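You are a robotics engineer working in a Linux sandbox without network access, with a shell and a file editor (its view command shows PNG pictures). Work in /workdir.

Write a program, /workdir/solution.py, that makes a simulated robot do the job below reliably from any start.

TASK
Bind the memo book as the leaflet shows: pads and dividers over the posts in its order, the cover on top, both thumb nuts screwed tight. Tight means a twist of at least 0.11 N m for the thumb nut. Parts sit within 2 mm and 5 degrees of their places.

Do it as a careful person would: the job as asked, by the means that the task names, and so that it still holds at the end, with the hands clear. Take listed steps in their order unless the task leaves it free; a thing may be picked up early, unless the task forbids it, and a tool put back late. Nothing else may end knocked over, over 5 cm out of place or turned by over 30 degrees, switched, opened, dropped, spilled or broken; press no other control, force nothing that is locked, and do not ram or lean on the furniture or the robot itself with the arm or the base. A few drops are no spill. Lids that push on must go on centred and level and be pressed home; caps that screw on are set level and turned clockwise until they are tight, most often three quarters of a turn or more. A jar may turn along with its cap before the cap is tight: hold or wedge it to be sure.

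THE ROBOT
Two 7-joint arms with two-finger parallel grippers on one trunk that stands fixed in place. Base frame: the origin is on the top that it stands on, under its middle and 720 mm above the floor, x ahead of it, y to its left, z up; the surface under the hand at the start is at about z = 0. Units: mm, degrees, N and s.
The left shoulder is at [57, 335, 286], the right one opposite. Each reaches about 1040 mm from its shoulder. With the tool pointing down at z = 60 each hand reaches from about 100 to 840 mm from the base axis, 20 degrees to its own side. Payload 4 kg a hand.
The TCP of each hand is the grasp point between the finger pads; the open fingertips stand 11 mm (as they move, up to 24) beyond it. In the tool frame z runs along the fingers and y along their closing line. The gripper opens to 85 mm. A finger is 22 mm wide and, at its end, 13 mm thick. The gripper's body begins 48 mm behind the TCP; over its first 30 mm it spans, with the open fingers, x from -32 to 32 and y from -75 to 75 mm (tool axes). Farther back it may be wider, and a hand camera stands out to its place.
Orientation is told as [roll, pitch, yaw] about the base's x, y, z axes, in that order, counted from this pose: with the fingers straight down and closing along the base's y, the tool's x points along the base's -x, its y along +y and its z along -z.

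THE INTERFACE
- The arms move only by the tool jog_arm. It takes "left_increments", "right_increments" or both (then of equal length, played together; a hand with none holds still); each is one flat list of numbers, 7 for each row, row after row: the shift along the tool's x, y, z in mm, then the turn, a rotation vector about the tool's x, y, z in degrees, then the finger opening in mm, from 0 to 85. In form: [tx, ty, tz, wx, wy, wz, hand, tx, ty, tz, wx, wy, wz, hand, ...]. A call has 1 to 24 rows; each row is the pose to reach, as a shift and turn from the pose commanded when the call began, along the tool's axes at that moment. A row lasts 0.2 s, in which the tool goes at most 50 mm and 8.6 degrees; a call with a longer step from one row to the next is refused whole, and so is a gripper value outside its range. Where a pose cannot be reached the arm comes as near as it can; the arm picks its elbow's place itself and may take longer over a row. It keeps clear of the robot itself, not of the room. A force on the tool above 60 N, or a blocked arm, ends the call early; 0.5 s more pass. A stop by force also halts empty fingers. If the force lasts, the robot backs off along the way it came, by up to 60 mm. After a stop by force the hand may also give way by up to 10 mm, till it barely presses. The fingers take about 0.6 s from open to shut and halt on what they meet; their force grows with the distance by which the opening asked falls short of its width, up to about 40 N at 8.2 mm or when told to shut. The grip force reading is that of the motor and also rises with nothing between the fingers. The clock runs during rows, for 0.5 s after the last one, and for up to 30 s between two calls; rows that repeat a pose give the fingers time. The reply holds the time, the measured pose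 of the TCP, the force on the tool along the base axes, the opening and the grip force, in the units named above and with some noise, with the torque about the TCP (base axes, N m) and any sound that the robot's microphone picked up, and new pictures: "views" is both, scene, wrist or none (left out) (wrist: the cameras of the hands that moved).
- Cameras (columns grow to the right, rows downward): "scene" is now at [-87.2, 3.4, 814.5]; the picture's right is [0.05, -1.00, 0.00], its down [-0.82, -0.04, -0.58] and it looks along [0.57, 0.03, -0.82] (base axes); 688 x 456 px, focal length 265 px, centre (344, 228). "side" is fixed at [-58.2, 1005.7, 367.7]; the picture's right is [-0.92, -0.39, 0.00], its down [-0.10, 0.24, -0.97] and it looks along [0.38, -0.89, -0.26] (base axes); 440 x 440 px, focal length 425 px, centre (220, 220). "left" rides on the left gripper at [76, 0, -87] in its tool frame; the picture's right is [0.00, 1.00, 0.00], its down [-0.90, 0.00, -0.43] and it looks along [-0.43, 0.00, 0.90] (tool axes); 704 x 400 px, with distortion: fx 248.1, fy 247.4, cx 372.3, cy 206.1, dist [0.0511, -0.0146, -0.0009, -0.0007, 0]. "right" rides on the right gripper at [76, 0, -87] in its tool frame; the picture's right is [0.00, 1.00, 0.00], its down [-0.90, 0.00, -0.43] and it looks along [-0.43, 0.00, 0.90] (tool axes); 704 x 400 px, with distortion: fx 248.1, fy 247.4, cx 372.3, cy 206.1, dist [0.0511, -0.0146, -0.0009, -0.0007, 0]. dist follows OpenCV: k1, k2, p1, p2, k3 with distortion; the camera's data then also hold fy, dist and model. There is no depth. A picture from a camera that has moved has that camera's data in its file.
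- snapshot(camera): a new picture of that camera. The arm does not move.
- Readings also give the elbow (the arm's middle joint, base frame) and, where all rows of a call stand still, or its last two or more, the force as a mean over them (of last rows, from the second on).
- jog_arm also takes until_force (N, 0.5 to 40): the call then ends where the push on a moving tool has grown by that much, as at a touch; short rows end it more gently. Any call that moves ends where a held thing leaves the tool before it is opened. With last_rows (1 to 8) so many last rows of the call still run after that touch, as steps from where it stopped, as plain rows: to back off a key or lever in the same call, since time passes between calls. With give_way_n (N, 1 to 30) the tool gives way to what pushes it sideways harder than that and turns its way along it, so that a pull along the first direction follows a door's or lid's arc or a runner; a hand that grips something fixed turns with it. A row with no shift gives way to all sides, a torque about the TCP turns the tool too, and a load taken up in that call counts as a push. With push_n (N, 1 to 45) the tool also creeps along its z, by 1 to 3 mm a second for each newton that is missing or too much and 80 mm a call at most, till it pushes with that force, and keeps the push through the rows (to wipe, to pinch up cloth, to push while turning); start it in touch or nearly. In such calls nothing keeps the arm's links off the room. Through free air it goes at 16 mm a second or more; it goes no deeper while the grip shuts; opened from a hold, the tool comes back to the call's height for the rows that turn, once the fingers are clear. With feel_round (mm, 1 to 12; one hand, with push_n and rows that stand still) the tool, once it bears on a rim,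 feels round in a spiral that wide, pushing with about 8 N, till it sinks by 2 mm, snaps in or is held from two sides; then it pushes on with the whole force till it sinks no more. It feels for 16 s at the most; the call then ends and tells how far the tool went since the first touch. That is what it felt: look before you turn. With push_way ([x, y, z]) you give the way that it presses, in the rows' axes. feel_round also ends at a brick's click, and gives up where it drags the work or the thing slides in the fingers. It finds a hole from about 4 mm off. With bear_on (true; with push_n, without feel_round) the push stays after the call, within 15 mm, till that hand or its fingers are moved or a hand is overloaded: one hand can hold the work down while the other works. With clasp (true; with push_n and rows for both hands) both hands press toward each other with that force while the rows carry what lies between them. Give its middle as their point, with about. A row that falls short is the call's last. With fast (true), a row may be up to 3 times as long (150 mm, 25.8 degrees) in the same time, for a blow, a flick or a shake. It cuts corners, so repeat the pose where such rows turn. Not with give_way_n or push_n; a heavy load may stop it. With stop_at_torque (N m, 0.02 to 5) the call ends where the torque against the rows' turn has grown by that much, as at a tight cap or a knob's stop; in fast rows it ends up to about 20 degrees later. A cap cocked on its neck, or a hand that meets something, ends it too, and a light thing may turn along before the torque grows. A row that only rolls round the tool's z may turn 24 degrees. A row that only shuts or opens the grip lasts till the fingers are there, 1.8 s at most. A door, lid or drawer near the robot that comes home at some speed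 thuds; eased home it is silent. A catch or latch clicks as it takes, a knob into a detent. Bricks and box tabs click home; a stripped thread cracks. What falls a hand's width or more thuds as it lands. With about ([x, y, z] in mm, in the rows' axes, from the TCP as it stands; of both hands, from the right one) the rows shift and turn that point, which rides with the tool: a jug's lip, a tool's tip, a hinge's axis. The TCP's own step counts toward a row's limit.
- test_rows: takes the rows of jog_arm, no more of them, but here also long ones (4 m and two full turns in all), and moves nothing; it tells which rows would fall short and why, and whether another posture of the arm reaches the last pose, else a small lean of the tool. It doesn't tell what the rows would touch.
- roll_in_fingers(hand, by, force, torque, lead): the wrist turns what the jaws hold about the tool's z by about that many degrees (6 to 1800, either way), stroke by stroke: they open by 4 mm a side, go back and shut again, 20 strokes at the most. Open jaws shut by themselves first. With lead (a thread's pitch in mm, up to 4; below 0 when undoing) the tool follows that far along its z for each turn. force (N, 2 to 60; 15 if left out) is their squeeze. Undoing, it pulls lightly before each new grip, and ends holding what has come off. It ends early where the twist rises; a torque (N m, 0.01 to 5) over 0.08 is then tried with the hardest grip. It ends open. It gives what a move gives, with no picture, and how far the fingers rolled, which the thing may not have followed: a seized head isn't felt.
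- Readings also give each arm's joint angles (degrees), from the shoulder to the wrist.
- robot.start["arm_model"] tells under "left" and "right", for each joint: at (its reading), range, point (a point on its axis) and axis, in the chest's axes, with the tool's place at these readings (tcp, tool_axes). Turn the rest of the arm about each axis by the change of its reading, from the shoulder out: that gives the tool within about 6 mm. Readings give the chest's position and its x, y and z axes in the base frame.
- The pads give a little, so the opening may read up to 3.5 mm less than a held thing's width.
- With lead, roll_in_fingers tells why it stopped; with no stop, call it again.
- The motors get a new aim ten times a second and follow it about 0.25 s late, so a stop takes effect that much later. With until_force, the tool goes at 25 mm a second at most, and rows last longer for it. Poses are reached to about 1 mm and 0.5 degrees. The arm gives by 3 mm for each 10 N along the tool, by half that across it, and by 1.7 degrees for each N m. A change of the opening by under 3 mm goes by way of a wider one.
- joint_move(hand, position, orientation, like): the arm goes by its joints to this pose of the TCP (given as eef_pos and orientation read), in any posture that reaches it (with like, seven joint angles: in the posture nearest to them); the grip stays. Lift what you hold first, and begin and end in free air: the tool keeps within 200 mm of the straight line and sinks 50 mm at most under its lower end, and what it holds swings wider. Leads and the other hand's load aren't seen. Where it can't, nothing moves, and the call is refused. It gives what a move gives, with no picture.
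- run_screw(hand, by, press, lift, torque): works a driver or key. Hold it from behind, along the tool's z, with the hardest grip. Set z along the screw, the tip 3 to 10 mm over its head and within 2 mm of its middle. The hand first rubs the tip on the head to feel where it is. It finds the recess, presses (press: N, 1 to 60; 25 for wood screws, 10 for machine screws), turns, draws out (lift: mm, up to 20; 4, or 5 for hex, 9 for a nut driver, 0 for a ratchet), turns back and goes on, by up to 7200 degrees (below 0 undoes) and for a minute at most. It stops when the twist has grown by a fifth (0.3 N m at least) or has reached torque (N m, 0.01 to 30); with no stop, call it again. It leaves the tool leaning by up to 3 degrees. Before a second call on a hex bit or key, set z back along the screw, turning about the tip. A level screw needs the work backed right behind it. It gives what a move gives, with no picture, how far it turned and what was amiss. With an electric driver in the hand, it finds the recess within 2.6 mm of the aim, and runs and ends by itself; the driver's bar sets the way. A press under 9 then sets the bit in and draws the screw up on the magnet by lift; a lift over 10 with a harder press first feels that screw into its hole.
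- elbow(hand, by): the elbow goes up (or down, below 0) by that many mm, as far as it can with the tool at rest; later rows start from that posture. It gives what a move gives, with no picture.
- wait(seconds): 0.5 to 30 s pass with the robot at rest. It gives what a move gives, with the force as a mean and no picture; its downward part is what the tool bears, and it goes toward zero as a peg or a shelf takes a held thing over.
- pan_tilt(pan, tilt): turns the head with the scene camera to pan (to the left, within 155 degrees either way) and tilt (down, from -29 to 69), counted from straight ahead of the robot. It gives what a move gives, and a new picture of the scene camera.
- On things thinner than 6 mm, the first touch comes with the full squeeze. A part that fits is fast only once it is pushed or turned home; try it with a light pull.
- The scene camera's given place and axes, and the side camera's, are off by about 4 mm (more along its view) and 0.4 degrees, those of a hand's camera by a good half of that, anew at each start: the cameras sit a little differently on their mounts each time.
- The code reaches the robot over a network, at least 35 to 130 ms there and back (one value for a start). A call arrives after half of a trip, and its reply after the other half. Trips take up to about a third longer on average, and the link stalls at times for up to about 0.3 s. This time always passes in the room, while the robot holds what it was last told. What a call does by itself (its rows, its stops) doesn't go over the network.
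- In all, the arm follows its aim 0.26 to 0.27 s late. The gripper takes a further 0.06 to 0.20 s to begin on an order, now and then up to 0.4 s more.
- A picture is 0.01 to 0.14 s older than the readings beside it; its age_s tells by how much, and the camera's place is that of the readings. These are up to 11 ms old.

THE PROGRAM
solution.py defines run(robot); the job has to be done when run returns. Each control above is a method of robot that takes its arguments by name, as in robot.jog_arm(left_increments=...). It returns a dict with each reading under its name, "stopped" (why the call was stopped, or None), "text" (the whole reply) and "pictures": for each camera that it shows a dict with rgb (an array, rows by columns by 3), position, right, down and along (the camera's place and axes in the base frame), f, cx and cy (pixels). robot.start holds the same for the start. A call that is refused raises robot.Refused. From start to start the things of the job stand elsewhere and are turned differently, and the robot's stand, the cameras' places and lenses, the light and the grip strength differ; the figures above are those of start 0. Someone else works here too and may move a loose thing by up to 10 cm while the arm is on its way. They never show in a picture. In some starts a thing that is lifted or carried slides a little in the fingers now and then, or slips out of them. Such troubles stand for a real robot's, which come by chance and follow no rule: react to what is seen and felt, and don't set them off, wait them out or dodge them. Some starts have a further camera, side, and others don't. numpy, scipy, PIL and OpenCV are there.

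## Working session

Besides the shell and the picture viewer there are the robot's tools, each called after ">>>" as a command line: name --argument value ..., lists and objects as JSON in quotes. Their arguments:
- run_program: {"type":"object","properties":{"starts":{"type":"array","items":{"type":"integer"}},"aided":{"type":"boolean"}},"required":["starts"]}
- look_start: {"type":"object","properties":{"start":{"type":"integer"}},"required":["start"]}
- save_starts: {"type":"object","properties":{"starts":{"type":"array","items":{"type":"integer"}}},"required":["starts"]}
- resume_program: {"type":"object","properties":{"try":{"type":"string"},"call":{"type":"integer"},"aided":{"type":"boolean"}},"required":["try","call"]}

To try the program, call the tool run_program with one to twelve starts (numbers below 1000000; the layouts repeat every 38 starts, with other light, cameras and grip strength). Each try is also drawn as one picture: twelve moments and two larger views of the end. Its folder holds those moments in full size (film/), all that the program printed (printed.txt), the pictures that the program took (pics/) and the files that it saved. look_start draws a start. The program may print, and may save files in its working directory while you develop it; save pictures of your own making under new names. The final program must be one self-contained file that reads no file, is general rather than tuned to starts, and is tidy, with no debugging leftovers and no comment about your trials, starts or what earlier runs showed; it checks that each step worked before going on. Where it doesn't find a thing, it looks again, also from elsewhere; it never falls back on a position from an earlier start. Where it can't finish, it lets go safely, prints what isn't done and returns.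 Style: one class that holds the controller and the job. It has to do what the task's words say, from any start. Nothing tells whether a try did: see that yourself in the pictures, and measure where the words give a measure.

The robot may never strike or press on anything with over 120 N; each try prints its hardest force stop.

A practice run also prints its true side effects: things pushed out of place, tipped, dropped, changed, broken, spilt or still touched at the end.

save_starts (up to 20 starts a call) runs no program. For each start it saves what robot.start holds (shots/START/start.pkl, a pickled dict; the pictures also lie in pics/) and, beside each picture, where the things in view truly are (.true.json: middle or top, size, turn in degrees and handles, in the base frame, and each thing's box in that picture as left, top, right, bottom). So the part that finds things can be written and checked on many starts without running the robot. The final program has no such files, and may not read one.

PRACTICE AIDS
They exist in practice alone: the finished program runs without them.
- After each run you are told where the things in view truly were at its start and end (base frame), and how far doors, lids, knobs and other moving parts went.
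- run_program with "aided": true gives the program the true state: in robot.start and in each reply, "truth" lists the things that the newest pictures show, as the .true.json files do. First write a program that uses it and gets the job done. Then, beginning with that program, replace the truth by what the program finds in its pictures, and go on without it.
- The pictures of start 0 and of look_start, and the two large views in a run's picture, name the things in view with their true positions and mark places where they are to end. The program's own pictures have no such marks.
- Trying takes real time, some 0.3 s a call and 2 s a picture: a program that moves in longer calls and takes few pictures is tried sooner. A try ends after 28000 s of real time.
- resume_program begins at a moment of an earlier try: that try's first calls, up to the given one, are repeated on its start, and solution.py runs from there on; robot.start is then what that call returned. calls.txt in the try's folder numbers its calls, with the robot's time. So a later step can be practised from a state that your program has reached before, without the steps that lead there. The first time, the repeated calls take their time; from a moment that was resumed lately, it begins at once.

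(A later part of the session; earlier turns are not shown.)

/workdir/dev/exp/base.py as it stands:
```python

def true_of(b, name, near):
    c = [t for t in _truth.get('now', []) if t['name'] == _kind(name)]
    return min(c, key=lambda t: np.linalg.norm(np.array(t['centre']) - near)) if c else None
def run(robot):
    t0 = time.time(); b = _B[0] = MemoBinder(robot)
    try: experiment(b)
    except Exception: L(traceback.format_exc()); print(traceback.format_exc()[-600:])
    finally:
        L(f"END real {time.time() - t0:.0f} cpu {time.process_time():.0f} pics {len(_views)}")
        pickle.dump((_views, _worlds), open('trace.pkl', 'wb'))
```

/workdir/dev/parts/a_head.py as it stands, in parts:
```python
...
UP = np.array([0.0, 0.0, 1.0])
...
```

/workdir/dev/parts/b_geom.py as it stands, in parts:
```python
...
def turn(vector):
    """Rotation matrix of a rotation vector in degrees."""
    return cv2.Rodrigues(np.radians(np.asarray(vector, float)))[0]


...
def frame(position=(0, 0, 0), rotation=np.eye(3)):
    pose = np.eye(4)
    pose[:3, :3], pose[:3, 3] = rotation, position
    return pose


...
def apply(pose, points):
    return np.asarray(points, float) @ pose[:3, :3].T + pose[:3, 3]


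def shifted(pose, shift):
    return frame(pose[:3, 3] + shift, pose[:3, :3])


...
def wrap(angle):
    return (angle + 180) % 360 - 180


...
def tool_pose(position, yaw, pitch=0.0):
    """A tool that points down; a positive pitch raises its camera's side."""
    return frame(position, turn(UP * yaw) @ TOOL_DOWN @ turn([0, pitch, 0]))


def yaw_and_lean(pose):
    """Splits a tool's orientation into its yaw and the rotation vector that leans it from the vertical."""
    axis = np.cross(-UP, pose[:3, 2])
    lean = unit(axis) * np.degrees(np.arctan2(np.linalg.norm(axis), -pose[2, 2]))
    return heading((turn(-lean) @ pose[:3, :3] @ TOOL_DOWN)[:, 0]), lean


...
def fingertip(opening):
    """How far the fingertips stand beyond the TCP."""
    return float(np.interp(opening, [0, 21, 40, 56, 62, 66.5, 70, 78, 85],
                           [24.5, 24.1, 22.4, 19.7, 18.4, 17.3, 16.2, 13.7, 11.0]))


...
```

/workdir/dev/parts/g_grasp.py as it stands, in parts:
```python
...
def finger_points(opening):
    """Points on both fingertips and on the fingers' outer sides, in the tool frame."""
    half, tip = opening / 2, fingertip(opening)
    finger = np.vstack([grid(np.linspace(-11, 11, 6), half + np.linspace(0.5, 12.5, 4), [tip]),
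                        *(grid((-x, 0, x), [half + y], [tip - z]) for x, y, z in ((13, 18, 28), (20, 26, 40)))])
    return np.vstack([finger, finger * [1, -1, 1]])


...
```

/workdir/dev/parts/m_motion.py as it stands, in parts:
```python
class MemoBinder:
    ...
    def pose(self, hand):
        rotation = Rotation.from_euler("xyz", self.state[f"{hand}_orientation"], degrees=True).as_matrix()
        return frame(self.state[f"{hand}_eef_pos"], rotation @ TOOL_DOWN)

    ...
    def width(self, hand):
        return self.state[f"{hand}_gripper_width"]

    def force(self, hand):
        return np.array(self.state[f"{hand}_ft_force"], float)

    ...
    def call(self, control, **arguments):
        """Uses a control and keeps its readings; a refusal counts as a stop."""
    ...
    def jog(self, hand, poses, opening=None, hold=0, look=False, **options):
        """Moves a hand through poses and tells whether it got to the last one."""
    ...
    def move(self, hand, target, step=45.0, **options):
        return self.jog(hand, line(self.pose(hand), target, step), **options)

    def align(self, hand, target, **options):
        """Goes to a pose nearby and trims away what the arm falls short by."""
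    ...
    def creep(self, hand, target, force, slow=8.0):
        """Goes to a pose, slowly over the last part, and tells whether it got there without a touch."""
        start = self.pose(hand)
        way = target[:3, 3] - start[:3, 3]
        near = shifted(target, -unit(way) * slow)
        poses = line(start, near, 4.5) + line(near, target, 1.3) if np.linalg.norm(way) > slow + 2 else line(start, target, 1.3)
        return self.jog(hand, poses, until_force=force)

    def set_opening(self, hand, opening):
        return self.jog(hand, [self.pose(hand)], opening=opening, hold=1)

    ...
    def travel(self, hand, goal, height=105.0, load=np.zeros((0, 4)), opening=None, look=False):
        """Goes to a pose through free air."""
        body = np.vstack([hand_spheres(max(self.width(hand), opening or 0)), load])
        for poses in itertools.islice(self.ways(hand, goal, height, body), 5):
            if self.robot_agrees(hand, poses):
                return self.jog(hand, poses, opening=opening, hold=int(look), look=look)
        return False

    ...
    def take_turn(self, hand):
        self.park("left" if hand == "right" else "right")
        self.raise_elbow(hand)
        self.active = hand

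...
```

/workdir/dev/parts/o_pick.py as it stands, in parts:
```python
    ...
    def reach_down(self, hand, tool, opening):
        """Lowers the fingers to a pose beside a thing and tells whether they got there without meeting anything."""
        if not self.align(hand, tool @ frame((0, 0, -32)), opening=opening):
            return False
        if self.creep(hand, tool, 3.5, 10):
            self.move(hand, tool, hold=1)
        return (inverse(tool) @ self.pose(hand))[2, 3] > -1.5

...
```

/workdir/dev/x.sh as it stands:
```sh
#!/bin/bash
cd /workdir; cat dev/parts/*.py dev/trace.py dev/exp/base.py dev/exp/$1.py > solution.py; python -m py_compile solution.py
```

>>> run_program --starts '[4,0,31,13]' --aided true

```text
start 4: the program ran to its end; ended at 1183 s after 515 calls; force stops 0; side effects: none; picture: runs/012_start4/film.png
truly, at the start (base frame, mm): punched note pad middle [153.0, -70.0, 4.0], turned 153.0 degrees; tab divider middle [215.0, 103.0, 19.0], turned -93.0 degrees; punched note pad middle [241.0, -400.0, 4.0], turned -178.0 degrees; tab divider middle [400.0, -551.0, 19.0], turned -98.0 degrees; punched note pad middle [54.0, 144.0, 8.0], turned 129.0 degrees; tab divider middle [228.0, -525.0, 19.0], turned -98.0 degrees; punched note pad middle [393.0, -356.0, 4.0], turned 46.0 degrees; front cover middle [446.0, 122.0, 12.0], turned -83.0 degrees; thumb nut middle [192.0, -162.0, 8.0], turned -97.0 degrees; thumb nut middle [289.0, -101.0, 8.0], turned 51.0 degrees; page rest middle [358.0, -538.0, 9.0], turned -98.0 degrees; page rest middle [259.0, 108.0, 9.0], turned -93.0 degrees; nut board middle [400.0, -220.0, 8.0], turned -90.0 degrees; back cover middle [290.0, -220.0, 31.0], turned -90.0 degrees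; leaflet middle [607.0, -220.0, 118.0], turned -90.0 degrees; pen end knob middle [300.0, 325.0, 19.0], turned -90.0 degrees
truly, at the end (base frame, mm): punched note pad middle [290.0, -220.0, 12.0], turned -89.0 degrees; tab divider middle [290.0, -227.0, 17.0], turned -89.0 degrees; punched note pad middle [290.0, -220.0, 22.0], turned -89.0 degrees; tab divider middle [291.0, -227.0, 27.0], turned -89.0 degrees; punched note pad middle [289.0, -219.0, 32.0], turned -89.0 degrees; tab divider middle [289.0, -226.0, 37.0], turned -89.0 degrees; punched note pad middle [290.0, -219.0, 42.0], turned -89.0 degrees; front cover middle [290.0, -219.0, 47.0], turned -89.0 degrees; thumb nut middle [308.0, -259.0, 56.0], turned 109.0 degrees; thumb nut middle [308.0, -179.0, 56.0], turned 57.0 degrees; round bead middle [350.0, 375.0, 19.0], turned -90.0 degrees; pen end knob middle [300.0, 325.0, 19.0], turned -90.0 degrees; spacer bead middle [300.0, 375.0, 16.0], turned -90.0 degrees; bead board middle [300.0, 350.0, 10.0], turned -90.0 degrees; beehive bead middle [250.0, 325.0, 22.0], turned -90.0 degrees; bead pattern card middle [584.0, 390.0, 128.0], turned -90.0 degrees
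The book is bound in the leaflet's order, and both nuts took 0.16 N m.

start 0: the program ran to its end; ended at 952 s after 412 calls; force stops 0; side effects: none; picture: runs/012_start0/film.png
truly, at the start (base frame, mm): punched note pad middle [440.0, 332.0, 23.0], turned -179.0 degrees; tab divider middle [366.0, 386.0, 19.0], turned -85.0 degrees; punched note pad middle [330.0, -238.0, 20.0], turned 175.0 degrees; tab divider middle [383.0, -243.0, 19.0], turned -90.0 degrees; punched note pad middle [195.0, 306.0, 4.0], turned -45.0 degrees; tab divider middle [209.0, -242.0, 19.0], turned -90.0 degrees; punched note pad middle [499.0, -284.0, 22.0], turned -144.0 degrees; front cover middle [491.0, 471.0, 13.0], turned -176.0 degrees; thumb nut middle [221.0, -42.0, 8.0], turned 26.0 degrees; thumb nut middle [413.0, 179.0, 8.0], turned 20.0 degrees; page rest middle [409.0, 396.0, 9.0], turned -86.0 degrees; leaflet middle [604.0, 53.0, 118.0], turned -89.0 degrees; nut board middle [400.0, 80.0, 8.0], turned -90.0 degrees; page rest middle [339.0, -236.0, 9.0], turned -90.0 degrees; back cover middle [290.0, 80.0, 31.0], turned -90.0 degrees; window handle middle [779.0, 256.0, 607.0], turned to 0.0 degrees (shut 0.0, open 90.0)
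truly, at the end (base frame, mm): punched note pad middle [290.0, 80.0, 12.0], turned -89.0 degrees; tab divider middle [290.0, 74.0, 17.0], turned -89.0 degrees; punched note pad middle [290.0, 80.0, 22.0], turned -90.0 degrees; tab divider middle [290.0, 74.0, 27.0], turned -90.0 degrees; punched note pad middle [290.0, 81.0, 32.0], turned -90.0 degrees; tab divider middle [290.0, 74.0, 37.0], turned -89.0 degrees; punched note pad middle [289.0, 80.0, 42.0], turned -89.0 degrees; front cover middle [290.0, 81.0, 47.0], turned -89.0 degrees; thumb nut middle [308.0, 40.0, 56.0], turned 11.0 degrees; thumb nut middle [308.0, 120.0, 56.0], turned -128.0 degrees; page rest middle [339.0, -236.0, 9.0], turned -90.0 degrees; page rest middle [409.0, 395.0, 9.0], turned -86.0 degrees; pen end knob middle [300.0, 625.0, 19.0], turned -90.0 degrees; beehive bead middle [250.0, 625.0, 22.0], turned -90.0 degrees; bead board middle [300.0, 650.0, 10.0], turned -90.0 degrees; round bead middle [350.0, 675.0, 19.0], turned -90.0 degrees
truly, parts that move: window handle turns from 0 (shut) to 90 (open) degrees: 0 at the start, 0 to 0 on the way, 0 at the end
The book is bound in the leaflet's order, and both nuts took 0.16 N m.

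start 31: the program ran to its end; ended at 1123 s after 506 calls; force stops 0; side effects: pressed on the robot itself with the arm or base; picture: runs/012_start31/film.png
truly, at the start (base frame, mm): punched note pad middle [530.0, 220.0, 21.0], turned -175.0 degrees; tab divider middle [351.0, 176.0, 19.0], turned -92.0 degrees; punched note pad middle [313.0, -483.0, 23.0], turned 8.0 degrees; tab divider middle [366.0, -452.0, 19.0], turned -88.0 degrees; punched note pad middle [175.0, 173.0, 7.0], turned 135.0 degrees; tab divider middle [192.0, -460.0, 19.0], turned -88.0 degrees; punched note pad middle [512.0, -483.0, 17.0], turned 38.0 degrees; front cover middle [307.0, 72.0, 11.0], turned 125.0 degrees; thumb nut middle [298.0, -226.0, 10.0], turned 180.0 degrees; thumb nut middle [201.0, -194.0, 8.0], turned 120.0 degrees; nut board middle [400.0, -120.0, 8.0], turned -90.0 degrees; page rest middle [322.0, -448.0, 9.0], turned -88.0 degrees; back cover middle [290.0, -120.0, 31.0], turned -90.0 degrees; leaflet middle [590.0, -119.0, 118.0], turned -89.0 degrees; page rest middle [395.0, 181.0, 9.0], turned -92.0 degrees
truly, at the end (base frame, mm): punched note pad middle [290.0, -120.0, 12.0], turned -89.0 degrees; tab divider middle [290.0, -126.0, 17.0], turned -89.0 degrees; punched note pad middle [290.0, -119.0, 22.0], turned -90.0 degrees; tab divider middle [290.0, -126.0, 27.0], turned -90.0 degrees; punched note pad middle [290.0, -119.0, 32.0], turned -90.0 degrees; tab divider middle [290.0, -126.0, 37.0], turned -90.0 degrees; punched note pad middle [290.0, -119.0, 42.0], turned -90.0 degrees; front cover middle [290.0, -119.0, 47.0], turned -90.0 degrees; thumb nut middle [308.0, -160.0, 56.0], turned 68.0 degrees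; thumb nut middle [308.0, -80.0, 56.0], turned -25.0 degrees; page rest middle [322.0, -448.0, 9.0], turned -88.0 degrees; page rest middle [395.0, 181.0, 9.0], turned -91.0 degrees; pen end knob middle [300.0, 425.0, 19.0], turned -90.0 degrees; beehive bead middle [250.0, 425.0, 22.0], turned -90.0 degrees; round bead middle [350.0, 475.0, 19.0], turned -90.0 degrees; bead board middle [300.0, 450.0, 10.0], turned -90.0 degrees
The book is bound in the leaflet's order, and both nuts took 0.16 N m.

start 13: the program ran to its end; ended at 574 s after 376 calls; force stops 0; side effects: none; picture: runs/012_start13/film.png
truly, at the start (base frame, mm): punched note pad middle [341.0, -65.0, 22.0], turned 104.0 degrees; tab divider middle [237.0, -117.0, 19.0], turned -95.0 degrees; punched note pad middle [159.0, -747.0, 24.0], turned 90.0 degrees; tab divider middle [339.0, -725.0, 19.0], turned -102.0 degrees; punched note pad middle [84.0, -111.0, 4.0], turned 82.0 degrees; tab divider middle [169.0, -690.0, 19.0], turned -102.0 degrees; punched note pad middle [349.0, -747.0, 24.0], turned -85.0 degrees; front cover middle [506.0, -114.0, 5.0], turned -16.0 degrees; thumb nut middle [200.0, -360.0, 8.0], turned -144.0 degrees; thumb nut middle [320.0, -554.0, 8.0], turned 172.0 degrees; page rest middle [298.0, -710.0, 9.0], turned -102.0 degrees; page rest middle [280.0, -115.0, 9.0], turned -95.0 degrees; pen end knob middle [300.0, 125.0, 19.0], turned -90.0 degrees; beehive bead middle [250.0, 125.0, 22.0], turned -90.0 degrees; round bead middle [350.0, 175.0, 19.0], turned -90.0 degrees; bead board middle [300.0, 150.0, 10.0], turned -90.0 degrees
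truly, at the end (base frame, mm): punched note pad middle [290.0, -421.0, 12.0], turned -90.0 degrees; tab divider middle [370.0, -288.0, 1.0], turned -124.0 degrees; punched note pad middle [159.0, -747.0, 24.0], turned 90.0 degrees; tab divider middle [339.0, -725.0, 19.0], turned -102.0 degrees; punched note pad middle [84.0, -111.0, 4.0], turned 82.0 degrees; tab divider middle [169.0, -690.0, 19.0], turned -102.0 degrees; punched note pad middle [349.0, -747.0, 24.0], turned -85.0 degrees; front cover middle [506.0, -114.0, 5.0], turned -16.0 degrees; thumb nut middle [200.0, -360.0, 8.0], turned -144.0 degrees; thumb nut middle [320.0, -554.0, 8.0], turned 172.0 degrees; beadable pen middle [380.0, 339.0, 24.0], turned 90.0 degrees; beadable pen middle [430.0, 339.0, 24.0], turned 90.0 degrees; pen display block middle [280.0, 340.0, 24.0], turned -90.0 degrees; pen rest middle [405.0, 340.0, 11.0], turned -90.0 degrees; round bead middle [350.0, 175.0, 19.0], turned -90.0 degrees; spacer bead middle [300.0, 175.0, 16.0], turned -90.0 degrees
Not done: the orange divider could not be put on. Still to be bound or tightened: yellow pad, green pad, blue pad, orange divider, teal divider, purple divider, front cover, thumb nut, thumb nut.
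```

```bash
cd /workdir; sort -k2 -n /tmp/mem.log | tail -2; tail -qn1 runs/012_*/log.txt; awk '/bring orange/{f=1} f' runs/012_start13/log.txt | cut -c1-230 | head -70
```

```text
 952.0  END bound 8 tight 2 real 1913 cpu 50 pics 81
 574.1  END bound 1 tight 0 real 676 cpu 65 pics 83
1122.5  END bound 8 tight 2 real 2414 cpu 76 pics 108
1183.0  END bound 8 tight 2 real 2460 cpu 56 pics 102
 262.9  bring orange thread
 262.9   next move[orange(237.0,-110.5,19.0 y-95 t0.8) s0.93 book=True ['r0.4', 'r0.8', 'l1.7', 'l2.0'] grasp[r<235.7,-126.4,36.0 y-95 t1> c0.4 u16 p0 r0 o69 b4.5]] 1.0s
 269.1   =take_in 2items [ 237.  -110.5   19. ] 160 -> None green(84.1,-111.5,4.0 y82 t0.1)s0.89 err[ 0.1 -0.5 -0. ]y-0t0 orange(237.3,-110.6,19.4 y-95 t0.0)s0.97 err[-0.3 -0.1  0.4]y-0t0
 269.1   next move[orange(237.3,-110.6,19.4 y-95 t0.0) s0.97 book=True ['r0.3', 'r0.8', 'l1.7', 'l2.0'] grasp[r<235.8,-126.6,35.2 y-95 t0> c0.3 u16 p-0 r0 o69 b4.5]] 0.5s
 269.1   pick move[orange(237.3,-110.6,19.4 y-95 t0.0) s0.97 book=True ['r0.3', 'r0.8', 'l1.7', 'l2.0'] grasp[r<235.8,-126.6,35.2 y-95 t0> c0.3 u16 p-0 r0 o69 b4.5]]
 271.9     fit orange(237.4,-110.3,20.1 y-95 t1.0) s0.94  err[-0.2  0.2  1.1]y-0t1
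 271.9    =still_there orange(237.3,-110.5,19.5 y-95 t0.1) s0.97 view -> True  err[-0.3  0.   0.5]y-0t0
 279.9    =creep right <235.9,-126.4,35.3 y-95 t0> 3.5 10 -> True <235.5,-125.8,35.2 y-96 t1> F[ 0.2 -0.5 -0.2] w69.6
 280.9    =reach_down right <235.9,-126.4,35.3 y-95 t0> 69.0 -> True <235.9,-126.4,35.1 y-95 t0> F[-0.5 -0.3 -0.1] w69.6
 282.7    =set_opening right 47.0 -> True <235.7,-126.5,35.1 y-95 t0> F[-0.9  0.5 -0.8] w56.1
 284.5    =creep right <235.7,-126.5,55.1 y-95 t0> 15 0 -> True <235.6,-126.8,55.5 y-95 t0> F[0.2 0.  0.9] w56.1
 286.1    =still_held -> True grip[16.   0.2 15.9] p0.2 r0.6 fit0.92 err[ 0.1 -0.5  0.2]y-0t1
 286.1   =pick -> True 
 286.1   =ready_for_book -> False 
 286.1   set_down
 288.6    =still_held -> True grip[16.1  0.2 15.8] p0.2 r0.8 fit0.93 err[ 0.6  0.3 -0.1]y-0t-0
 293.5    =creep right <354.8,-294.6,16.8 y-125 t1> 3 11 -> False <355.1,-294.8,20.2 y-125 t1> F[ 0.2  0.5 -0.4] w56.1
 294.7    =set_opening right 67.1 -> True <355.8,-293.9,20.0 y-125 t1> F[ 0.7 -0.3  0.7] w66.7
 296.1   next move[orange(364.6,-281.6,1.0 y-125 t0.0) s0.97 book=True ['r0.6', 'r1.1', 'l4.2', 'l4.6'] grasp[r<355.4,-294.7,18.9 y-125 t0> c0.6 u16 p0 r0 o69 b2.0]] 0.5s
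 300.5   =take_in 2items [ 364.6 -281.6    1. ] 160 -> None orange(364.6,-281.5,1.4 y-125 t0.2)s0.94 err[-0.2  0.2  0.5]y-0t0 nut(199.0,-361.0,7.4 y0 t0.0)s0.88 err[-1.  -1.  -0.6]y0t0
 300.5   next move[orange(364.6,-281.5,1.4 y-125 t0.2) s0.94 book=True ['r0.6', 'r1.0', 'l4.2', 'l4.6'] grasp[r<355.4,-294.6,19.0 y-125 t0> c0.6 u16 p0 r-0 o69 b2.1]] 0.6s
 300.5   pick move[orange(364.6,-281.5,1.4 y-125 t0.2) s0.94 book=True ['r0.6', 'r1.0', 'l4.2', 'l4.6'] grasp[r<355.4,-294.6,19.0 y-125 t0> c0.6 u16 p0 r-0 o69 b2.1]]
 303.5     fit orange(364.6,-281.5,1.6 y-125 t0.9) s0.94  err[-0.2  0.2  0.6]y-0t1
 303.5    =still_there orange(364.5,-281.5,1.5 y-125 t0.4) s0.94 view -> True  err[-0.2  0.2  0.5]y-0t0
 311.5    =creep right <355.4,-294.6,19.2 y-125 t0> 3.5 10 -> True <355.3,-294.8,18.4 y-125 t1> F[-0.6  0.4  0.7] w68.8
 312.5    =reach_down right <355.4,-294.6,19.2 y-125 t0> 69.0 -> True <355.0,-294.7,19.5 y-125 t0> F[ 0.8 -0.1 -0.3] w68.8
 313.9    =set_opening right 47.0 -> True <356.6,-294.9,23.1 y-125 t0> F[-0.1 -0.7  8.6] w47.6
 315.8    =set_opening right 69.0 -> True <356.5,-295.0,23.4 y-125 t0> F[0.  0.2 0.1] w68.8
 317.4   =pick -> False 
 317.4   next move[orange(364.5,-281.5,1.5 y-125 t0.4) s0.94 book=True ['r1.3', 'r1.7', 'l4.2', 'l4.7'] grasp[r<348.5,-304.4,19.2 y-125 t0> c1.3 u28 p0 r-0 o69 b2.0]] 0.8s
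 321.9   =take_in 2items [ 364.5 -281.5    1.5] 160 -> None orange(364.8,-281.6,1.3 y-125 t0.3)s0.95 err[0.1 0.1 0.3]y-0t0 nut(199.3,-360.3,7.4 y0 t0.0)s0.88 err[-0.7 -0.3 -0.6]y0t0
 321.9   next move[orange(364.8,-281.6,1.3 y-125 t0.3) s0.95 book=True ['r1.3', 'r1.7', 'l4.2', 'l4.6'] grasp[r<348.8,-304.5,19.1 y-125 t0> c1.3 u28 p0 r-0 o69 b2.2]] 0.5s
 321.9   pick move[orange(364.8,-281.6,1.3 y-125 t0.3) s0.95 book=True ['r1.3', 'r1.7', 'l4.2', 'l4.6'] grasp[r<348.8,-304.5,19.1 y-125 t0> c1.3 u28 p0 r-0 o69 b2.2]]
 324.8     fit orange(364.7,-281.4,1.5 y-125 t0.2) s0.93  err[0.  0.3 0.5]y-0t0
 324.8    =still_there orange(364.8,-281.5,1.3 y-125 t0.2) s0.95 view -> True  err[0.1 0.2 0.3]y-0t0
 332.7    =creep right <348.8,-304.4,19.0 y-125 t0> 3.5 10 -> True <348.6,-303.8,19.0 y-125 t0> F[-0.2  0.3 -0.1] w68.8
 333.7    =reach_down right <348.8,-304.4,19.0 y-125 t0> 69.0 -> True <349.4,-304.5,19.0 y-125 t0> F[0.4 0.1 0.5] w68.8
 334.9    =set_opening right 47.0 -> True <350.5,-304.6,23.0 y-125 t0> F[-0.4 -0.5 10.6] w48.0
 336.9    =set_opening right 69.0 -> True <350.7,-304.6,23.3 y-125 t0> F[-0.1 -0.3 -0.3] w69.4
 338.5   =pick -> False 
 338.5   next move[orange(364.8,-281.5,1.3 y-125 t0.2) s0.95 book=True ['r2.3', 'r2.8', 'l4.2', 'l4.7'] grasp[r<341.9,-314.2,19.0 y-125 t0> c2.3 u40 p0 r-0 o69 b2.0]] 0.6s
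 342.9   =take_in 2items [ 364.8 -281.5    1.3] 160 -> None orange(367.0,-282.3,1.3 y-125 t0.4)s0.95 err[0.4 0.3 0.3]y-1t0 nut(199.5,-360.5,7.4 y0 t0.0)s0.88 err[-0.5 -0.5 -0.6]y0t0
 342.9   next move[orange(367.0,-282.3,1.3 y-125 t0.4) s0.95 book=True ['r2.3', 'r2.8', 'l4.2', 'l4.6'] grasp[r<344.5,-315.3,19.2 y-125 t0> c2.3 u40 p-0 r-0 o69 b2.1]] 0.6s
 342.9   pick move[orange(367.0,-282.3,1.3 y-125 t0.4) s0.95 book=True ['r2.3', 'r2.8', 'l4.2', 'l4.6'] grasp[r<344.5,-315.3,19.2 y-125 t0> c2.3 u40 p-0 r-0 o69 b2.1]]
 345.8     fit orange(366.8,-282.5,1.5 y-124 t0.1) s0.93  err[0.2 0.1 0.5]y-0t0
 345.8    =still_there orange(367.0,-282.4,1.2 y-125 t0.4) s0.95 view -> True  err[0.3 0.2 0.3]y-1t0
 352.9    =creep right <358.0,-295.6,19.2 y-125 t0> 3.5 10 -> True <358.1,-295.0,18.8 y-124 t0> F[0.  0.8 0. ] w69.0
 353.9    =reach_down right <358.0,-295.6,19.2 y-125 t0> 69.0 -> True <358.2,-295.1,18.8 y-125 t1> F[-0.2 -0.9  0. ] w69.0
 355.3    =set_opening right 47.0 -> True <359.5,-295.4,22.9 y-125 t0> F[-0.2 -0.2  9.1] w47.5
 357.1    =set_opening right 69.0 -> True <359.7,-295.3,23.2 y-125 t0> F[ 0.  -0.4 -0.6] w69.2
 358.7   =pick -> False 
 358.7   next move[orange(367.0,-282.4,1.2 y-125 t0.4) s0.95 book=True ['r3.8', 'l4.2', 'r4.2', 'l4.6'] grasp[r<351.2,-305.5,19.2 y-125 t0> c3.8 u28 p-0 r-0 o69 b2.2]] 0.6s
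 362.9   =take_in 2items [ 367.  -282.4    1.2] 160 -> None orange(366.6,-281.9,1.2 y-124 t0.3)s0.96 err[-0.1 -0.2  0.2]y1t0 nut(199.3,-360.2,7.4 y0 t0.0)s0.88 err[-0.7 -0.2 -0.6]y0t0
 362.9   next move[orange(366.6,-281.9,1.2 y-124 t0.3) s0.96 book=True ['r3.8', 'l4.2', 'r4.2', 'l4.6'] grasp[r<350.9,-305.0,19.1 y-124 t0> c3.8 u28 p-0 r-0 o69 b2.1]] 0.6s
 362.9   pick move[orange(366.6,-281.9,1.2 y-124 t0.3) s0.96 book=True ['r3.8', 'l4.2', 'r4.2', 'l4.6'] grasp[r<350.9,-305.0,19.1 y-124 t0> c3.8 u28 p-0 r-0 o69 b2.1]]
 365.9     fit orange(366.6,-281.9,1.2 y-125 t0.9) s0.93  err[-0.  -0.3  0.2]y0t1
 365.9    =still_there orange(366.6,-281.9,1.2 y-125 t0.3) s0.96 view -> True  err[-0.1 -0.2  0.2]y0t0
 374.2    =creep right <350.9,-305.0,19.1 y-125 t0> 3.5 10 -> True <351.1,-304.4,18.8 y-125 t0> F[0.6 0.  0.3] w69.1
 375.3    =reach_down right <350.9,-305.0,19.1 y-125 t0> 69.0 -> True <350.7,-305.3,18.8 y-124 t0> F[-0.3 -0.2 -0.3] w69.1
 376.7    =set_opening right 47.0 -> True <352.6,-305.6,22.8 y-125 t0> F[ 0.9 -1.5  9.6] w48.8
 378.6    =set_opening right 69.0 -> True <352.6,-305.5,23.2 y-125 t0> F[-0.3  0.4  0.5] w69.3
 380.4   =pick -> False 
 380.4   next move[orange(366.6,-281.9,1.2 y-125 t0.3) s0.96 book=True ['r3.8', 'l4.2', 'r4.3', 'l4.7'] grasp[r<364.5,-285.2,19.1 y-125 t0> c3.8 u4 p-0 r-0 o69 b2.0]] 0.5s
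 384.6   =take_in 2items [ 366.6 -281.9    1.2] 160 -> None orange(366.4,-280.4,1.2 y-125 t0.5)s0.94 err[-0.3  0.3  0.2]y0t1 nut(199.2,-360.5,7.4 y0 t0.0)s0.88 err[-0.8 -0.5 -0.6]y0t0
 384.6   next move[orange(366.4,-280.4,1.2 y-125 t0.5) s0.94 book=True ['r3.9', 'l4.3', 'r4.4', 'l4.8'] grasp[r<364.3,-283.7,19.3 y-125 t1> c3.9 u4 p-0 r-0 o69 b2.0]] 0.6s
 384.6   pick move[orange(366.4,-280.4,1.2 y-125 t0.5) s0.94 book=True ['r3.9', 'l4.3', 'r4.4', 'l4.8'] grasp[r<364.3,-283.7,19.3 y-125 t1> c3.9 u4 p-0 r-0 o69 b2.0]]
 387.5     fit orange(366.5,-280.6,1.2 y-125 t0.5) s0.93  err[-0.2  0.   0.2]y0t0
 387.5    =still_there orange(366.4,-280.5,1.3 y-125 t0.6) s0.94 view -> True  err[-0.3  0.2  0.3]y0t1
 395.7    =creep right <364.3,-283.8,19.3 y-125 t1> 3.5 10 -> True <363.3,-283.8,20.0 y-125 t1> F[ 0.1  0.6 -0.1] w69.3
 396.7    =reach_down right <364.3,-283.8,19.3 y-125 t1> 69.0 -> True <364.9,-283.6,19.1 y-125 t1> F[0.3 0.2 0.3] w69.3sort: cannot read: /tmp/mem.log: No such file or directory
```

```bash
cd /workdir; grep -n "!\|disagree\|=travel\|=look_at\|set_down\|shove" runs/012_start31/log.txt | cut -c1-250; ls runs/012_start31; cat runs/012_start31/printed.txt | tail -5
```

```text
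1:  10.6  =travel left <221.7,-131.7,106.1 y-90 t0> -> False <221.9,-101.4,103.6 y90 t0> F[-0.3 -0.7 -1.1] w85.3 q[ 80.  35.  16. 101. -12.  46.  31.]
135: 366.6   disagree <376.8,299.3,262.2 y147 t0> <173.0,-374.9,108.7 y62 t30> left hand would fall short: row 17 (row 17: the arm would meet the robot's body; short by 14.0 mm and 2.0 degrees; no clear posture reaches the last pose from here; it do
136: 366.6   disagree <376.8,299.3,262.2 y147 t0> <173.0,-374.9,108.7 y62 t30> left hand would fall short: row 21 (row 21: the arm would meet the robot's body; short by 5.0 mm and 1.0 degrees; no clear posture reaches the last pose from here; it doe
137: 366.6   disagree <376.8,299.3,262.2 y147 t0> <173.0,-374.9,108.7 y62 t30> left hand would fall short: row 17, 18, 19 (row 17: the arm would meet the other arm; short by 13.0 mm and 2.0 degrees; no clear posture reaches the last pose from here; 
138: 366.6   disagree <376.8,299.3,262.2 y147 t0> <173.0,-374.9,108.7 y62 t30> left hand would fall short: row 22, 23 (row 22: the arm would meet the robot's body; short by 31.0 mm and 0.0 degrees; no clear posture reaches the last pose from here; i
139: 366.6   disagree <376.8,299.3,262.2 y147 t0> <173.0,-374.9,108.7 y62 t30> left hand would fall short: row 18, 19, 20, 21, 22 (row 18: the arm would meet the other arm; short by 35.0 mm and 4.0 degrees; no clear posture reaches the last pose fro
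140: 366.6   =travel left <173.0,-374.9,108.7 y62 t30> -> False <376.8,299.3,262.2 y147 t0> F[-0.2 -1.   0.9] w85.5 q[ 38.   4.  35. 111.  -3.  65.  32.]
141: 366.6   =look_at left [ 192.1 -453.    19.2] 200 (55, -55) 92.3 -> [] 
154: 397.9    =travel left <290.7,-100.7,94.8 y90 t10> 86.6 arr -> False <191.1,-433.7,108.6 y92 t10> F[ 0.7  0.6 -0.6] w56.1 q[ 80.  77.   8.   8. -10.  86.   9.]
156: 397.9    set_down
157: 397.9     =travel left <206.8,-277.1,81.3 y92 t10> 86.6 arr -> False <191.1,-433.7,108.6 y92 t10> F[ 0.7  0.6 -0.6] w56.1 q[ 80.  77.   8.   8. -10.  86.   9.]
159: 397.9     =travel left <246.2,-315.7,81.3 y2 t10> 86.6 arr -> False <191.1,-433.7,108.6 y92 t10> F[ 0.7  0.6 -0.6] w56.1 q[ 80.  77.   8.   8. -10.  86.   9.]
161: 397.9     =travel left <206.2,-275.7,81.3 y2 t10> 86.6 arr -> False <191.1,-433.7,108.6 y92 t10> F[ 0.7  0.6 -0.6] w56.1 q[ 80.  77.   8.   8. -10.  86.   9.]
163: 397.9     =travel left <156.3,-119.5,81.3 y62 t10> 86.6 arr -> False <191.1,-433.7,108.6 y92 t10> F[ 0.7  0.6 -0.6] w56.1 q[ 80.  77.   8.   8. -10.  86.   9.]
165: 397.9     =travel left <156.4,-79.5,81.3 y62 t10> 86.6 arr -> False <191.1,-433.7,108.6 y92 t10> F[ 0.7  0.6 -0.6] w56.1 q[ 80.  77.   8.   8. -10.  86.   9.]
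167: 397.9     =travel left <163.4,-86.2,81.3 y32 t10> 86.6 arr -> False <191.1,-433.7,108.6 y92 t10> F[ 0.7  0.6 -0.6] w56.1 q[ 80.  77.   8.   8. -10.  86.   9.]
173: 405.8   =travel left <378.4,300.0,260.0 y167 t0> -> False <190.2,-429.1,60.2 y92 t10> F[-0.7  0.2  1.1] w66.7 q[ 81.  74.   8.  22. -10.  74.  10.]
174: 405.8   =travel left <378.4,300.0,260.0 y175 t0> -> False <190.2,-429.1,60.2 y92 t10> F[-0.7  0.2  1.1] w66.7 q[ 81.  74.   8.  22. -10.  74.  10.]
175: 411.5   disagree <228.8,-508.2,102.7 y2 t15> <224.0,-396.7,100.4 y2 t15> right hand would fall short: row 2, 3, 4, 5 (row 2: the arm would meet the other arm; short by 13.0 mm and 0.0 degrees; no clear posture reaches the last pose from here; 
176: 411.5   disagree <228.8,-508.2,102.7 y2 t15> <224.0,-396.7,100.4 y2 t15> right hand would fall short: row 9, 10, 11, 12, 13, 14, 15, 16, 17, 18, 19, 20, 21, 22, 23, 24 (row 9: the arm would meet the other arm; short by 4.0 mm and 15.0 degrees;
177: 411.5   disagree <228.8,-508.2,102.7 y2 t15> <224.0,-396.7,100.4 y2 t15> right hand would fall short: row 16, 17, 18, 19, 20, 21, 22, 23, 24 (row 16: the arm would meet the other arm; short by 6.0 mm and 11.0 degrees; no clear posture reaches 
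178: 411.5   =travel right <224.0,-396.7,100.4 y2 t15> -> False <228.8,-508.2,102.7 y2 t15> F[ 1.1 -4.4  6. ] w84.8 q[ -37.   22.   -1.  129.   13.   42. -152.]
179: 411.5   disagree <189.3,-428.9,56.9 y92 t11> <378.4,300.0,260.0 y167 t0> left hand would fall short: row 1, 2, 3, 4 (row 1: the arm would meet the other arm; short by 37.0 mm and 0.0 degrees; another posture of the arm reaches the last pose)
180: 411.5   =travel left <378.4,300.0,260.0 y167 t0> -> False <189.3,-428.9,56.9 y92 t11> F[-2.2  5.  -6.1] w66.9 q[ 81.  73.   8.  26. -10.  71.  11.]
181: 411.5   disagree <189.3,-428.9,56.9 y92 t11> <378.4,300.0,260.0 y175 t0> left hand would fall short: row 1, 2, 3, 4 (row 1: the arm would meet the other arm; short by 37.0 mm and 0.0 degrees; another posture of the arm reaches the last pose)
182: 411.5   =travel left <378.4,300.0,260.0 y175 t0> -> False <189.3,-428.9,56.9 y92 t11> F[-2.2  5.  -6.1] w66.9 q[ 81.  73.   8.  26. -10.  71.  11.]
183: 414.7   ! jog_arm stopped in row 6 (right hand): the arm was blocked (upper arm on the other arm); the commanded pose is now the measured one  
184: 414.7   =travel right <219.1,-506.3,103.1 y-178 t18> -> False <257.0,-508.9,106.0 y17 t16> F[17.  -1.  -1.8] w84.8 q[ -34.   24.   -4.  125.   16.   46. -145.]
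185: 414.7   =travel left <378.4,300.0,260.0 y165 t0> -> False <231.5,-411.3,46.4 y93 t11> F[-18.9  -1.3   0.6] w66.9 q[82. 78. 14. 15. -5. 80.  7.]
186: 414.7   =travel left <378.4,300.0,260.0 y175 t0> -> False <231.5,-411.3,46.4 y93 t11> F[-18.9  -1.3   0.6] w66.9 q[82. 78. 14. 15. -5. 80.  7.]
187: 415.9   ! jog_arm stopped in row 2 (right hand): the arm was blocked (upper arm on the other arm); the commanded pose is now the measured one  
188: 415.9   =travel right <188.6,-512.8,103.1 y152 t18> -> False <258.6,-509.7,102.8 y22 t16> F[ 1.4 -0.2 -5. ] w84.0 q[ -35.   24.   -5.  125.   17.   45. -141.]
189: 415.9   =travel left <378.4,300.0,260.0 y162 t0> -> False <240.6,-409.3,41.5 y91 t14> F[-5.9 -1.1  6.8] w68.9 q[84. 77. 16. 20. -3. 76.  8.]
190: 415.9   =travel left <378.4,300.0,260.0 y175 t0> -> False <240.6,-409.3,41.5 y91 t14> F[-5.9 -1.1  6.8] w68.9 q[84. 77. 16. 20. -3. 76.  8.]
191: 418.3   ! jog_arm stopped in row 4 (right hand): the arm was blocked (upper arm on the other arm); the commanded pose is now the measured one  
192: 418.3   =travel right <169.2,-521.2,162.7 y152 t0> -> False <311.6,-511.9,130.9 y26 t16> F[24.6  6.4 11.4] w86.7 q[ -33.   25.   -7.  115.   14.   55. -138.]
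193: 418.3   =travel left <378.4,300.0,260.0 y152 t0> -> False <324.7,-399.4,79.2 y88 t31> F[-10.4  -3.4   1.2] w67.2 q[85. 77. 26. 20.  4. 76. 11.]
194: 418.3   =travel left <378.4,300.0,260.0 y175 t0> -> False <324.7,-399.4,79.2 y88 t31> F[-10.4  -3.4   1.2] w67.2 q[85. 77. 26. 20.  4. 76. 11.]
195: 420.3   ! jog_arm stopped in row 4 (right hand): the arm was blocked (upper arm on the other arm); the commanded pose is now the measured one  
196: 420.3   =travel right <281.6,-480.2,151.0 y-148 t18> -> False <329.6,-503.9,131.2 y38 t17> F[11.1  2.7 -6.2] w84.4 q[ -31.   26.   -9.  113.   16.   57. -130.]
197: 420.3   disagree <343.3,-393.9,84.7 y86 t35> <378.4,300.0,260.0 y149 t0> left hand would fall short: row 1, 2, 3, 4, 5, 6, 7, 8, 9, 10, 11, 12, 13, 14, 15, 16, 17, 18, 19 (row 1: the arm would meet the other arm; short by 19.0 mm and 0.0 degre
198: 420.3   =travel left <378.4,300.0,260.0 y149 t0> -> False <343.3,-393.9,84.7 y86 t35> F[-13.   -3.2   4.6] w67.2 q[86. 77. 28. 21.  6. 75. 12.]
199: 420.3   disagree <343.3,-393.9,84.7 y86 t35> <378.4,300.0,260.0 y175 t0> left hand would fall short: row 1, 2, 3, 4, 5, 6, 7, 8, 9, 10, 11, 12, 13, 14, 15, 16, 17, 18, 19 (row 1: the arm would meet the other arm; short by 19.0 mm and 0.0 degre
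200: 420.3   =travel left <378.4,300.0,260.0 y175 t0> -> False <343.3,-393.9,84.7 y86 t35> F[-13.   -3.2   4.6] w67.2 q[86. 77. 28. 21.  6. 75. 12.]
201: 421.7   ! jog_arm stopped in row 3 (right hand): the arm was blocked (upper arm on the other arm); the commanded pose is now the measured one  
202: 421.7   =travel right <252.0,-444.6,103.1 y122 t18> -> False <335.0,-498.6,130.6 y44 t16> F[10.6  0.3 -4.9] w84.1 q[ -32.   26.  -11.  113.   15.   56. -124.]
203: 421.7   =look_at right [ 191.7 -452.7    1. ] 200 (55, -55) -87.8 -> [] 
204: 423.7   =travel right <333.5,-496.1,260.0 y45 t0> -> False <326.4,-501.2,258.2 y46 t1> F[0.9 0.2 0.2] w84.7 q[ -45.    5.  -12.  111.    0.   64. -101.]
205: 430.8   disagree <270.7,-426.0,91.6 y62 t30> <172.8,-374.6,90.5 y62 t30> left hand would fall short: row 4, 5 (row 4: the arm would meet the robot's body; short by 9.0 mm and 0.0 degrees; no clear posture reaches the last pose from here; it do
206: 430.8   disagree <270.7,-426.0,91.6 y62 t30> <172.8,-374.6,90.5 y62 t30> left hand would fall short: row 5, 6 (row 5: the arm would meet the robot's body; short by 8.0 mm and 0.0 degrees; no clear posture reaches the last pose from here; it do
207: 430.8   disagree <270.7,-426.0,91.6 y62 t30> <172.8,-374.6,90.5 y62 t30> left hand would fall short: row 5, 6, 7 (row 5: the arm would meet the robot's body; short by 6.0 mm and 0.0 degrees; no clear posture reaches the last pose from here; it
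208: 430.8   disagree <270.7,-426.0,91.6 y62 t30> <172.8,-374.6,90.5 y62 t30> left hand would fall short: row 6, 7, 8 (row 6: the arm would meet the robot's body; short by 6.0 mm and 0.0 degrees; no clear posture reaches the last pose from here; it
209: 430.8   disagree <270.7,-426.0,91.6 y62 t30> <172.8,-374.6,90.5 y62 t30> left hand would fall short: row 7, 8, 9, 10, 11 (row 7: the arm would meet the other arm; short by 17.0 mm and 0.0 degrees; no clear posture reaches the last pose from he
210: 430.8   =travel left <172.8,-374.6,90.5 y62 t30> -> False <270.7,-426.0,91.6 y62 t30> F[-0.1  0.3  0.7] w85.2 q[ 62.  66.  -9.  42. -18.  54.  61.]
211: 430.8   =look_at left [ 191.7 -452.7    1. ] 200 (55, -55) -87.8 -> [] 
304: 801.2   ! roll_in_fingers the twist at the wrist rose to the torque asked for  429.0
306: 817.0   ! roll_in_fingers the twist at the wrist rose to the torque asked for  13.0
325: 855.0   set_down
349:1089.7   ! roll_in_fingers the twist at the wrist rose to the torque asked for  351.0
351:1108.8   ! roll_in_fingers the twist at the wrist rose to the torque asked for  2.0
calls.txt
film
film.png
log.txt
pics
printed.txt
solution.py
trace.pkl
The book is bound in the leaflet's order, and both nuts took 0.16 N m.
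```

```bash
cd /workdir; cat >> dev/exp/base.py <<'E'
def fake_know(b, x, y):
    b.book = frame((x, y, 8), turn(UP * -90)); b.bench = frame((x, y, 0))
E
cat > dev/exp/flat2.py <<'E'

def experiment(b):
    fake_know(b, 290, -420); hand = 'right'; name = 'orange'; W = 56
    out = open('res.txt', 'w', buffering=1)
    b.take_turn(hand)
    b.travel(hand, tool_pose((236, -112, 110), -95), opening=69); b.reach_down(hand, tool_pose((236.7, -112, 35), -95), 69)
    b.set_opening(hand, 47); b.move(hand, tool_pose((236, -112, 90), -95), 15)
    b.travel(hand, tool_pose((365, -281, 80), -125), 0); b.creep(hand, tool_pose((365, -281, 17), -125), 3, 10)
    b.set_opening(hand, 69); b.move(hand, tool_pose((365, -281, 80), -125), 15, hold=1, look=True)
    near = np.array([365, -281, 1.0])
    for mode, press, squeeze, pitch in [('plain', 3, 2, 0), ('plain', 3, 4, 0), ('plain', 10, 2, 0), ('plain', 10, 4, 0), ('plain', 20, 3, 0), ('slow', 3, 3, 0), ('slow', 10, 6, 0), ('push', 5, 3, 0),
                                 ('plain', 4, 3, 15), ('plain', 12, 3, 15), ('plain', 12, 9, 15), ('plain', 8, 3, 30), ('plain', 20, 9, 0), ('plain', 3, 0.7, 0), ('plain', 0, 2, 0)]:
        t = true_of(b, name, near); near = np.array(t['centre']); yaw = t['yaw']; now = yaw_and_lean(b.pose(hand))[0]
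        mid = near - 6.5 * (turn(UP * yaw) @ [1, 0, 0]); yaw = yaw if abs(wrap(yaw - now)) < 90 else yaw + 180
        o = W + 8
        tool = tool_pose((*mid[:2], 11 * np.sin(np.radians(pitch))), yaw, pitch) @ frame((0, 0, -fingertip(o)))
        b.move(hand, shifted(tool, UP * 30), opening=o); b.align(hand, shifted(tool, UP * 8))
        b.creep(hand, shifted(tool, -UP * 4), 3, 12); b.call('wait', seconds=0.6)
        zc, fc = b.pose(hand)[2, 3], b.force(hand)[2]; z0 = zc + 0.3 * fc
        if mode != 'push':
            b.move(hand, shifted(b.pose(hand), UP * (z0 + (fingertip(W) - fingertip(o)) * np.cos(np.radians(pitch)) - 0.3 * press - zc)), hold=1)
            if mode == 'plain': b.set_opening(hand, W - squeeze)
            else:
                rows = [v for g in np.linspace(o, W - squeeze, 14)[1:] for v in (0, 0, 0, 0, 0, 0, float(g))]
                b.opening[hand] = W - squeeze; b.call('jog_arm', right_increments=rows)
        else:
            b.jog(hand, [b.pose(hand)], opening=W - squeeze, hold=4, push_n=press)
        r = f"{mode} p{press} s{squeeze} pitch{pitch} z0 {z0 - tool[2,3]:.1f} closed w{b.width(hand)} g{b.state[hand + '_gripper_force']} dz {b.pose(hand)[2,3] - tool[2,3] - (fingertip(b.width(hand)) - fingertip(o)) * np.cos(np.radians(pitch)):.1f} F{b.force(hand)}"
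        p = b.pose(hand); b.move(hand, shifted(p, UP * 30), 6, hold=1, look=True)
        t = true_of(b, name, near)
        r += f" | up w{b.width(hand)} true {t['foot_top_z']} t{t['tilt']} tip {b.pose(hand)[2,3] - fingertip(b.width(hand)):.1f}"
        if t['centre'][2] > 15:
            b.jog(hand, [b.pose(hand)], opening=W - 9, hold=3, look=True); t = true_of(b, name, near)
            r += f" | hard w{b.width(hand)} true {t['foot_top_z']}"
            b.move(hand, shifted(p, UP * 1.5), 5)
        b.set_opening(hand, W + 10); b.move(hand, shifted(p, UP * 40), 10, hold=1, look=True)
        print(r, file=out)
    for roll, pitch in ((0, 0), (10, 0), (20, 0), (30, 0), (0, 10), (0, 25)):
        R = tool_pose((0, 0, 0), -125, pitch) @ frame(rotation=turn([roll, 0, 0]))
        tool = shifted(R, np.array([440, -330, -apply(R, finger_points(60))[:, 2].min()]))
        b.move(hand, shifted(tool, UP * 30), opening=60); b.align(hand, shifted(tool, UP * 6))
        b.creep(hand, shifted(tool, -UP * 6), 3, 12); b.call('wait', seconds=0.6)
        print('roll', roll, 'pitch', pitch, 'model tip z at touch', round(apply(b.pose(hand), finger_points(b.width(hand)))[:, 2].min() + 0.3 * b.force(hand)[2] * 0, 2), b.force(hand), b.width(hand), file=out)
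        b.move(hand, shifted(tool, UP * 30))
E
dev/x.sh flat2; cat dev/mem.sh; sed -n 128,134p runs/012_start31/log.txt | cut -c1-250;  sed -n 142,153p runs/012_start31/log.txt | cut -c1-250
```

```text
#!/bin/bash
while true; do echo "$(date +%T) $(free -m | awk '/Mem/{print $3}') $(ps -eo rss,cmd | grep -i python | grep -v grep | awk '{printf "%d ", $1/1024}')"; sleep 30; done >> /tmp/mem.log
 359.7    lies_bound right green
 362.1      fit green(290.6,-118.6,33.1 y-90 t0.5) s0.88  err[-0.4  0.4  1.1]y-0t1
 362.1     =measure_posts view -> None (290.2,-119.6,8.0 y-90 t0.0)
 362.1    =lies_bound -> True 
 362.1   =thread -> True 
 362.1  bring purple thread
 362.1   next move[purple(192.1,-453.0,19.2 y-88 t0.0) s0.93 book=True ['l1.7', 'r1.8', 'r2.2', 'l6.7'] grasp[l<191.3,-434.2,35.0 y92 t10> c1.7 u-19 p10 r0 o69 b4.5]] 0.8s
 373.0   =take_in 2items [ 192.1 -453.    19.2] 160 -> None purple(192.2,-453.1,19.4 y-88 t0.3)s0.95 err[0.5 0.4 0.4]y0t0
 373.0   next move[purple(192.2,-453.1,19.4 y-88 t0.3) s0.95 book=True ['l1.7', 'r1.8', 'r2.2', 'l6.7'] grasp[l<191.5,-434.3,35.2 y92 t10> c1.7 u-19 p10 r-0 o69 b4.5]] 0.8s
 373.0   pick move[purple(192.2,-453.1,19.4 y-88 t0.3) s0.95 book=True ['l1.7', 'r1.8', 'r2.2', 'l6.7'] grasp[l<191.5,-434.3,35.2 y92 t10> c1.7 u-19 p10 r-0 o69 b4.5]]
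 383.3     fit purple(191.7,-452.7,19.7 y-88 t0.6) s0.92  err[-0.   0.8  0.7]y0t1
 383.3    =still_there purple(192.1,-452.9,19.3 y-88 t0.4) s0.95 view -> True  err[0.4 0.6 0.3]y0t0
 391.7    =creep left <191.4,-434.1,35.2 y92 t10> 3.5 10 -> True <192.9,-433.8,33.8 y93 t10> F[0.5 0.1 0.3] w69.1
 392.6    =reach_down left <191.4,-434.1,35.2 y92 t10> 69.0 -> True <190.3,-434.5,35.3 y92 t10> F[0.1 0.4 0.5] w69.1
 394.6    =set_opening left 47.0 -> True <190.5,-434.3,35.9 y92 t10> F[-0.7  0.3  0.9] w56.1
 396.3    =creep left <190.5,-434.3,55.9 y92 t10> 15 0 -> True <190.3,-434.3,55.5 y92 t10> F[ 0.7 -0.1 -0.4] w56.1
 397.9    =still_held -> True grip[15.7  0.3 19.8] p9.9 r0.4 fit0.87 err[-0.3 -0.  -0.2]y0t0
 397.9   =pick -> True 
 397.9   thread
```

>>> run_program --starts '[13]' --aided true

```text
start 13: the program ran to its end; ended at 323 s after 227 calls; force stops 0; side effects: none; picture: runs/013_start13/film.png
truly, at the start (base frame, mm): punched note pad middle [341.0, -65.0, 22.0], turned 104.0 degrees; tab divider middle [237.0, -117.0, 19.0], turned -95.0 degrees; punched note pad middle [159.0, -747.0, 24.0], turned 90.0 degrees; tab divider middle [339.0, -725.0, 19.0], turned -102.0 degrees; punched note pad middle [84.0, -111.0, 4.0], turned 82.0 degrees; tab divider middle [169.0, -690.0, 19.0], turned -102.0 degrees; punched note pad middle [349.0, -747.0, 24.0], turned -85.0 degrees; front cover middle [506.0, -114.0, 5.0], turned -16.0 degrees; thumb nut middle [200.0, -360.0, 8.0], turned -144.0 degrees; thumb nut middle [320.0, -554.0, 8.0], turned 172.0 degrees; page rest middle [298.0, -710.0, 9.0], turned -102.0 degrees; page rest middle [280.0, -115.0, 9.0], turned -95.0 degrees; pen end knob middle [300.0, 125.0, 19.0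], turned -90.0 degrees; beehive bead middle [250.0, 125.0, 22.0], turned -90.0 degrees; round bead middle [350.0, 175.0, 19.0], turned -90.0 degrees; bead board middle [300.0, 150.0, 10.0], turned -90.0 degrees
truly, at the end (base frame, mm): punched note pad middle [341.0, -65.0, 22.0], turned 104.0 degrees; tab divider middle [359.0, -282.0, 1.0], turned -124.0 degrees; punched note pad middle [159.0, -747.0, 24.0], turned 90.0 degrees; tab divider middle [339.0, -725.0, 19.0], turned -102.0 degrees; punched note pad middle [84.0, -111.0, 4.0], turned 82.0 degrees; tab divider middle [169.0, -690.0, 19.0], turned -102.0 degrees; punched note pad middle [349.0, -747.0, 24.0], turned -85.0 degrees; front cover middle [506.0, -114.0, 5.0], turned -16.0 degrees; thumb nut middle [200.0, -360.0, 8.0], turned -144.0 degrees; thumb nut middle [320.0, -554.0, 8.0], turned 172.0 degrees; nut board middle [400.0, -420.0, 8.0], turned -90.0 degrees; back cover middle [290.0, -420.0, 31.0], turned -90.0 degrees; leaflet middle [607.0, -420.0, 118.0], turned -90.0 degrees; beadable pen middle [380.0, 339.0, 24.0], turned 90.0 degrees; beadable pen middle [430.0, 339.0, 24.0], turned 90.0 degrees; pen display block middle [280.0, 340.0, 24.0], turned -90.0 degrees
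```

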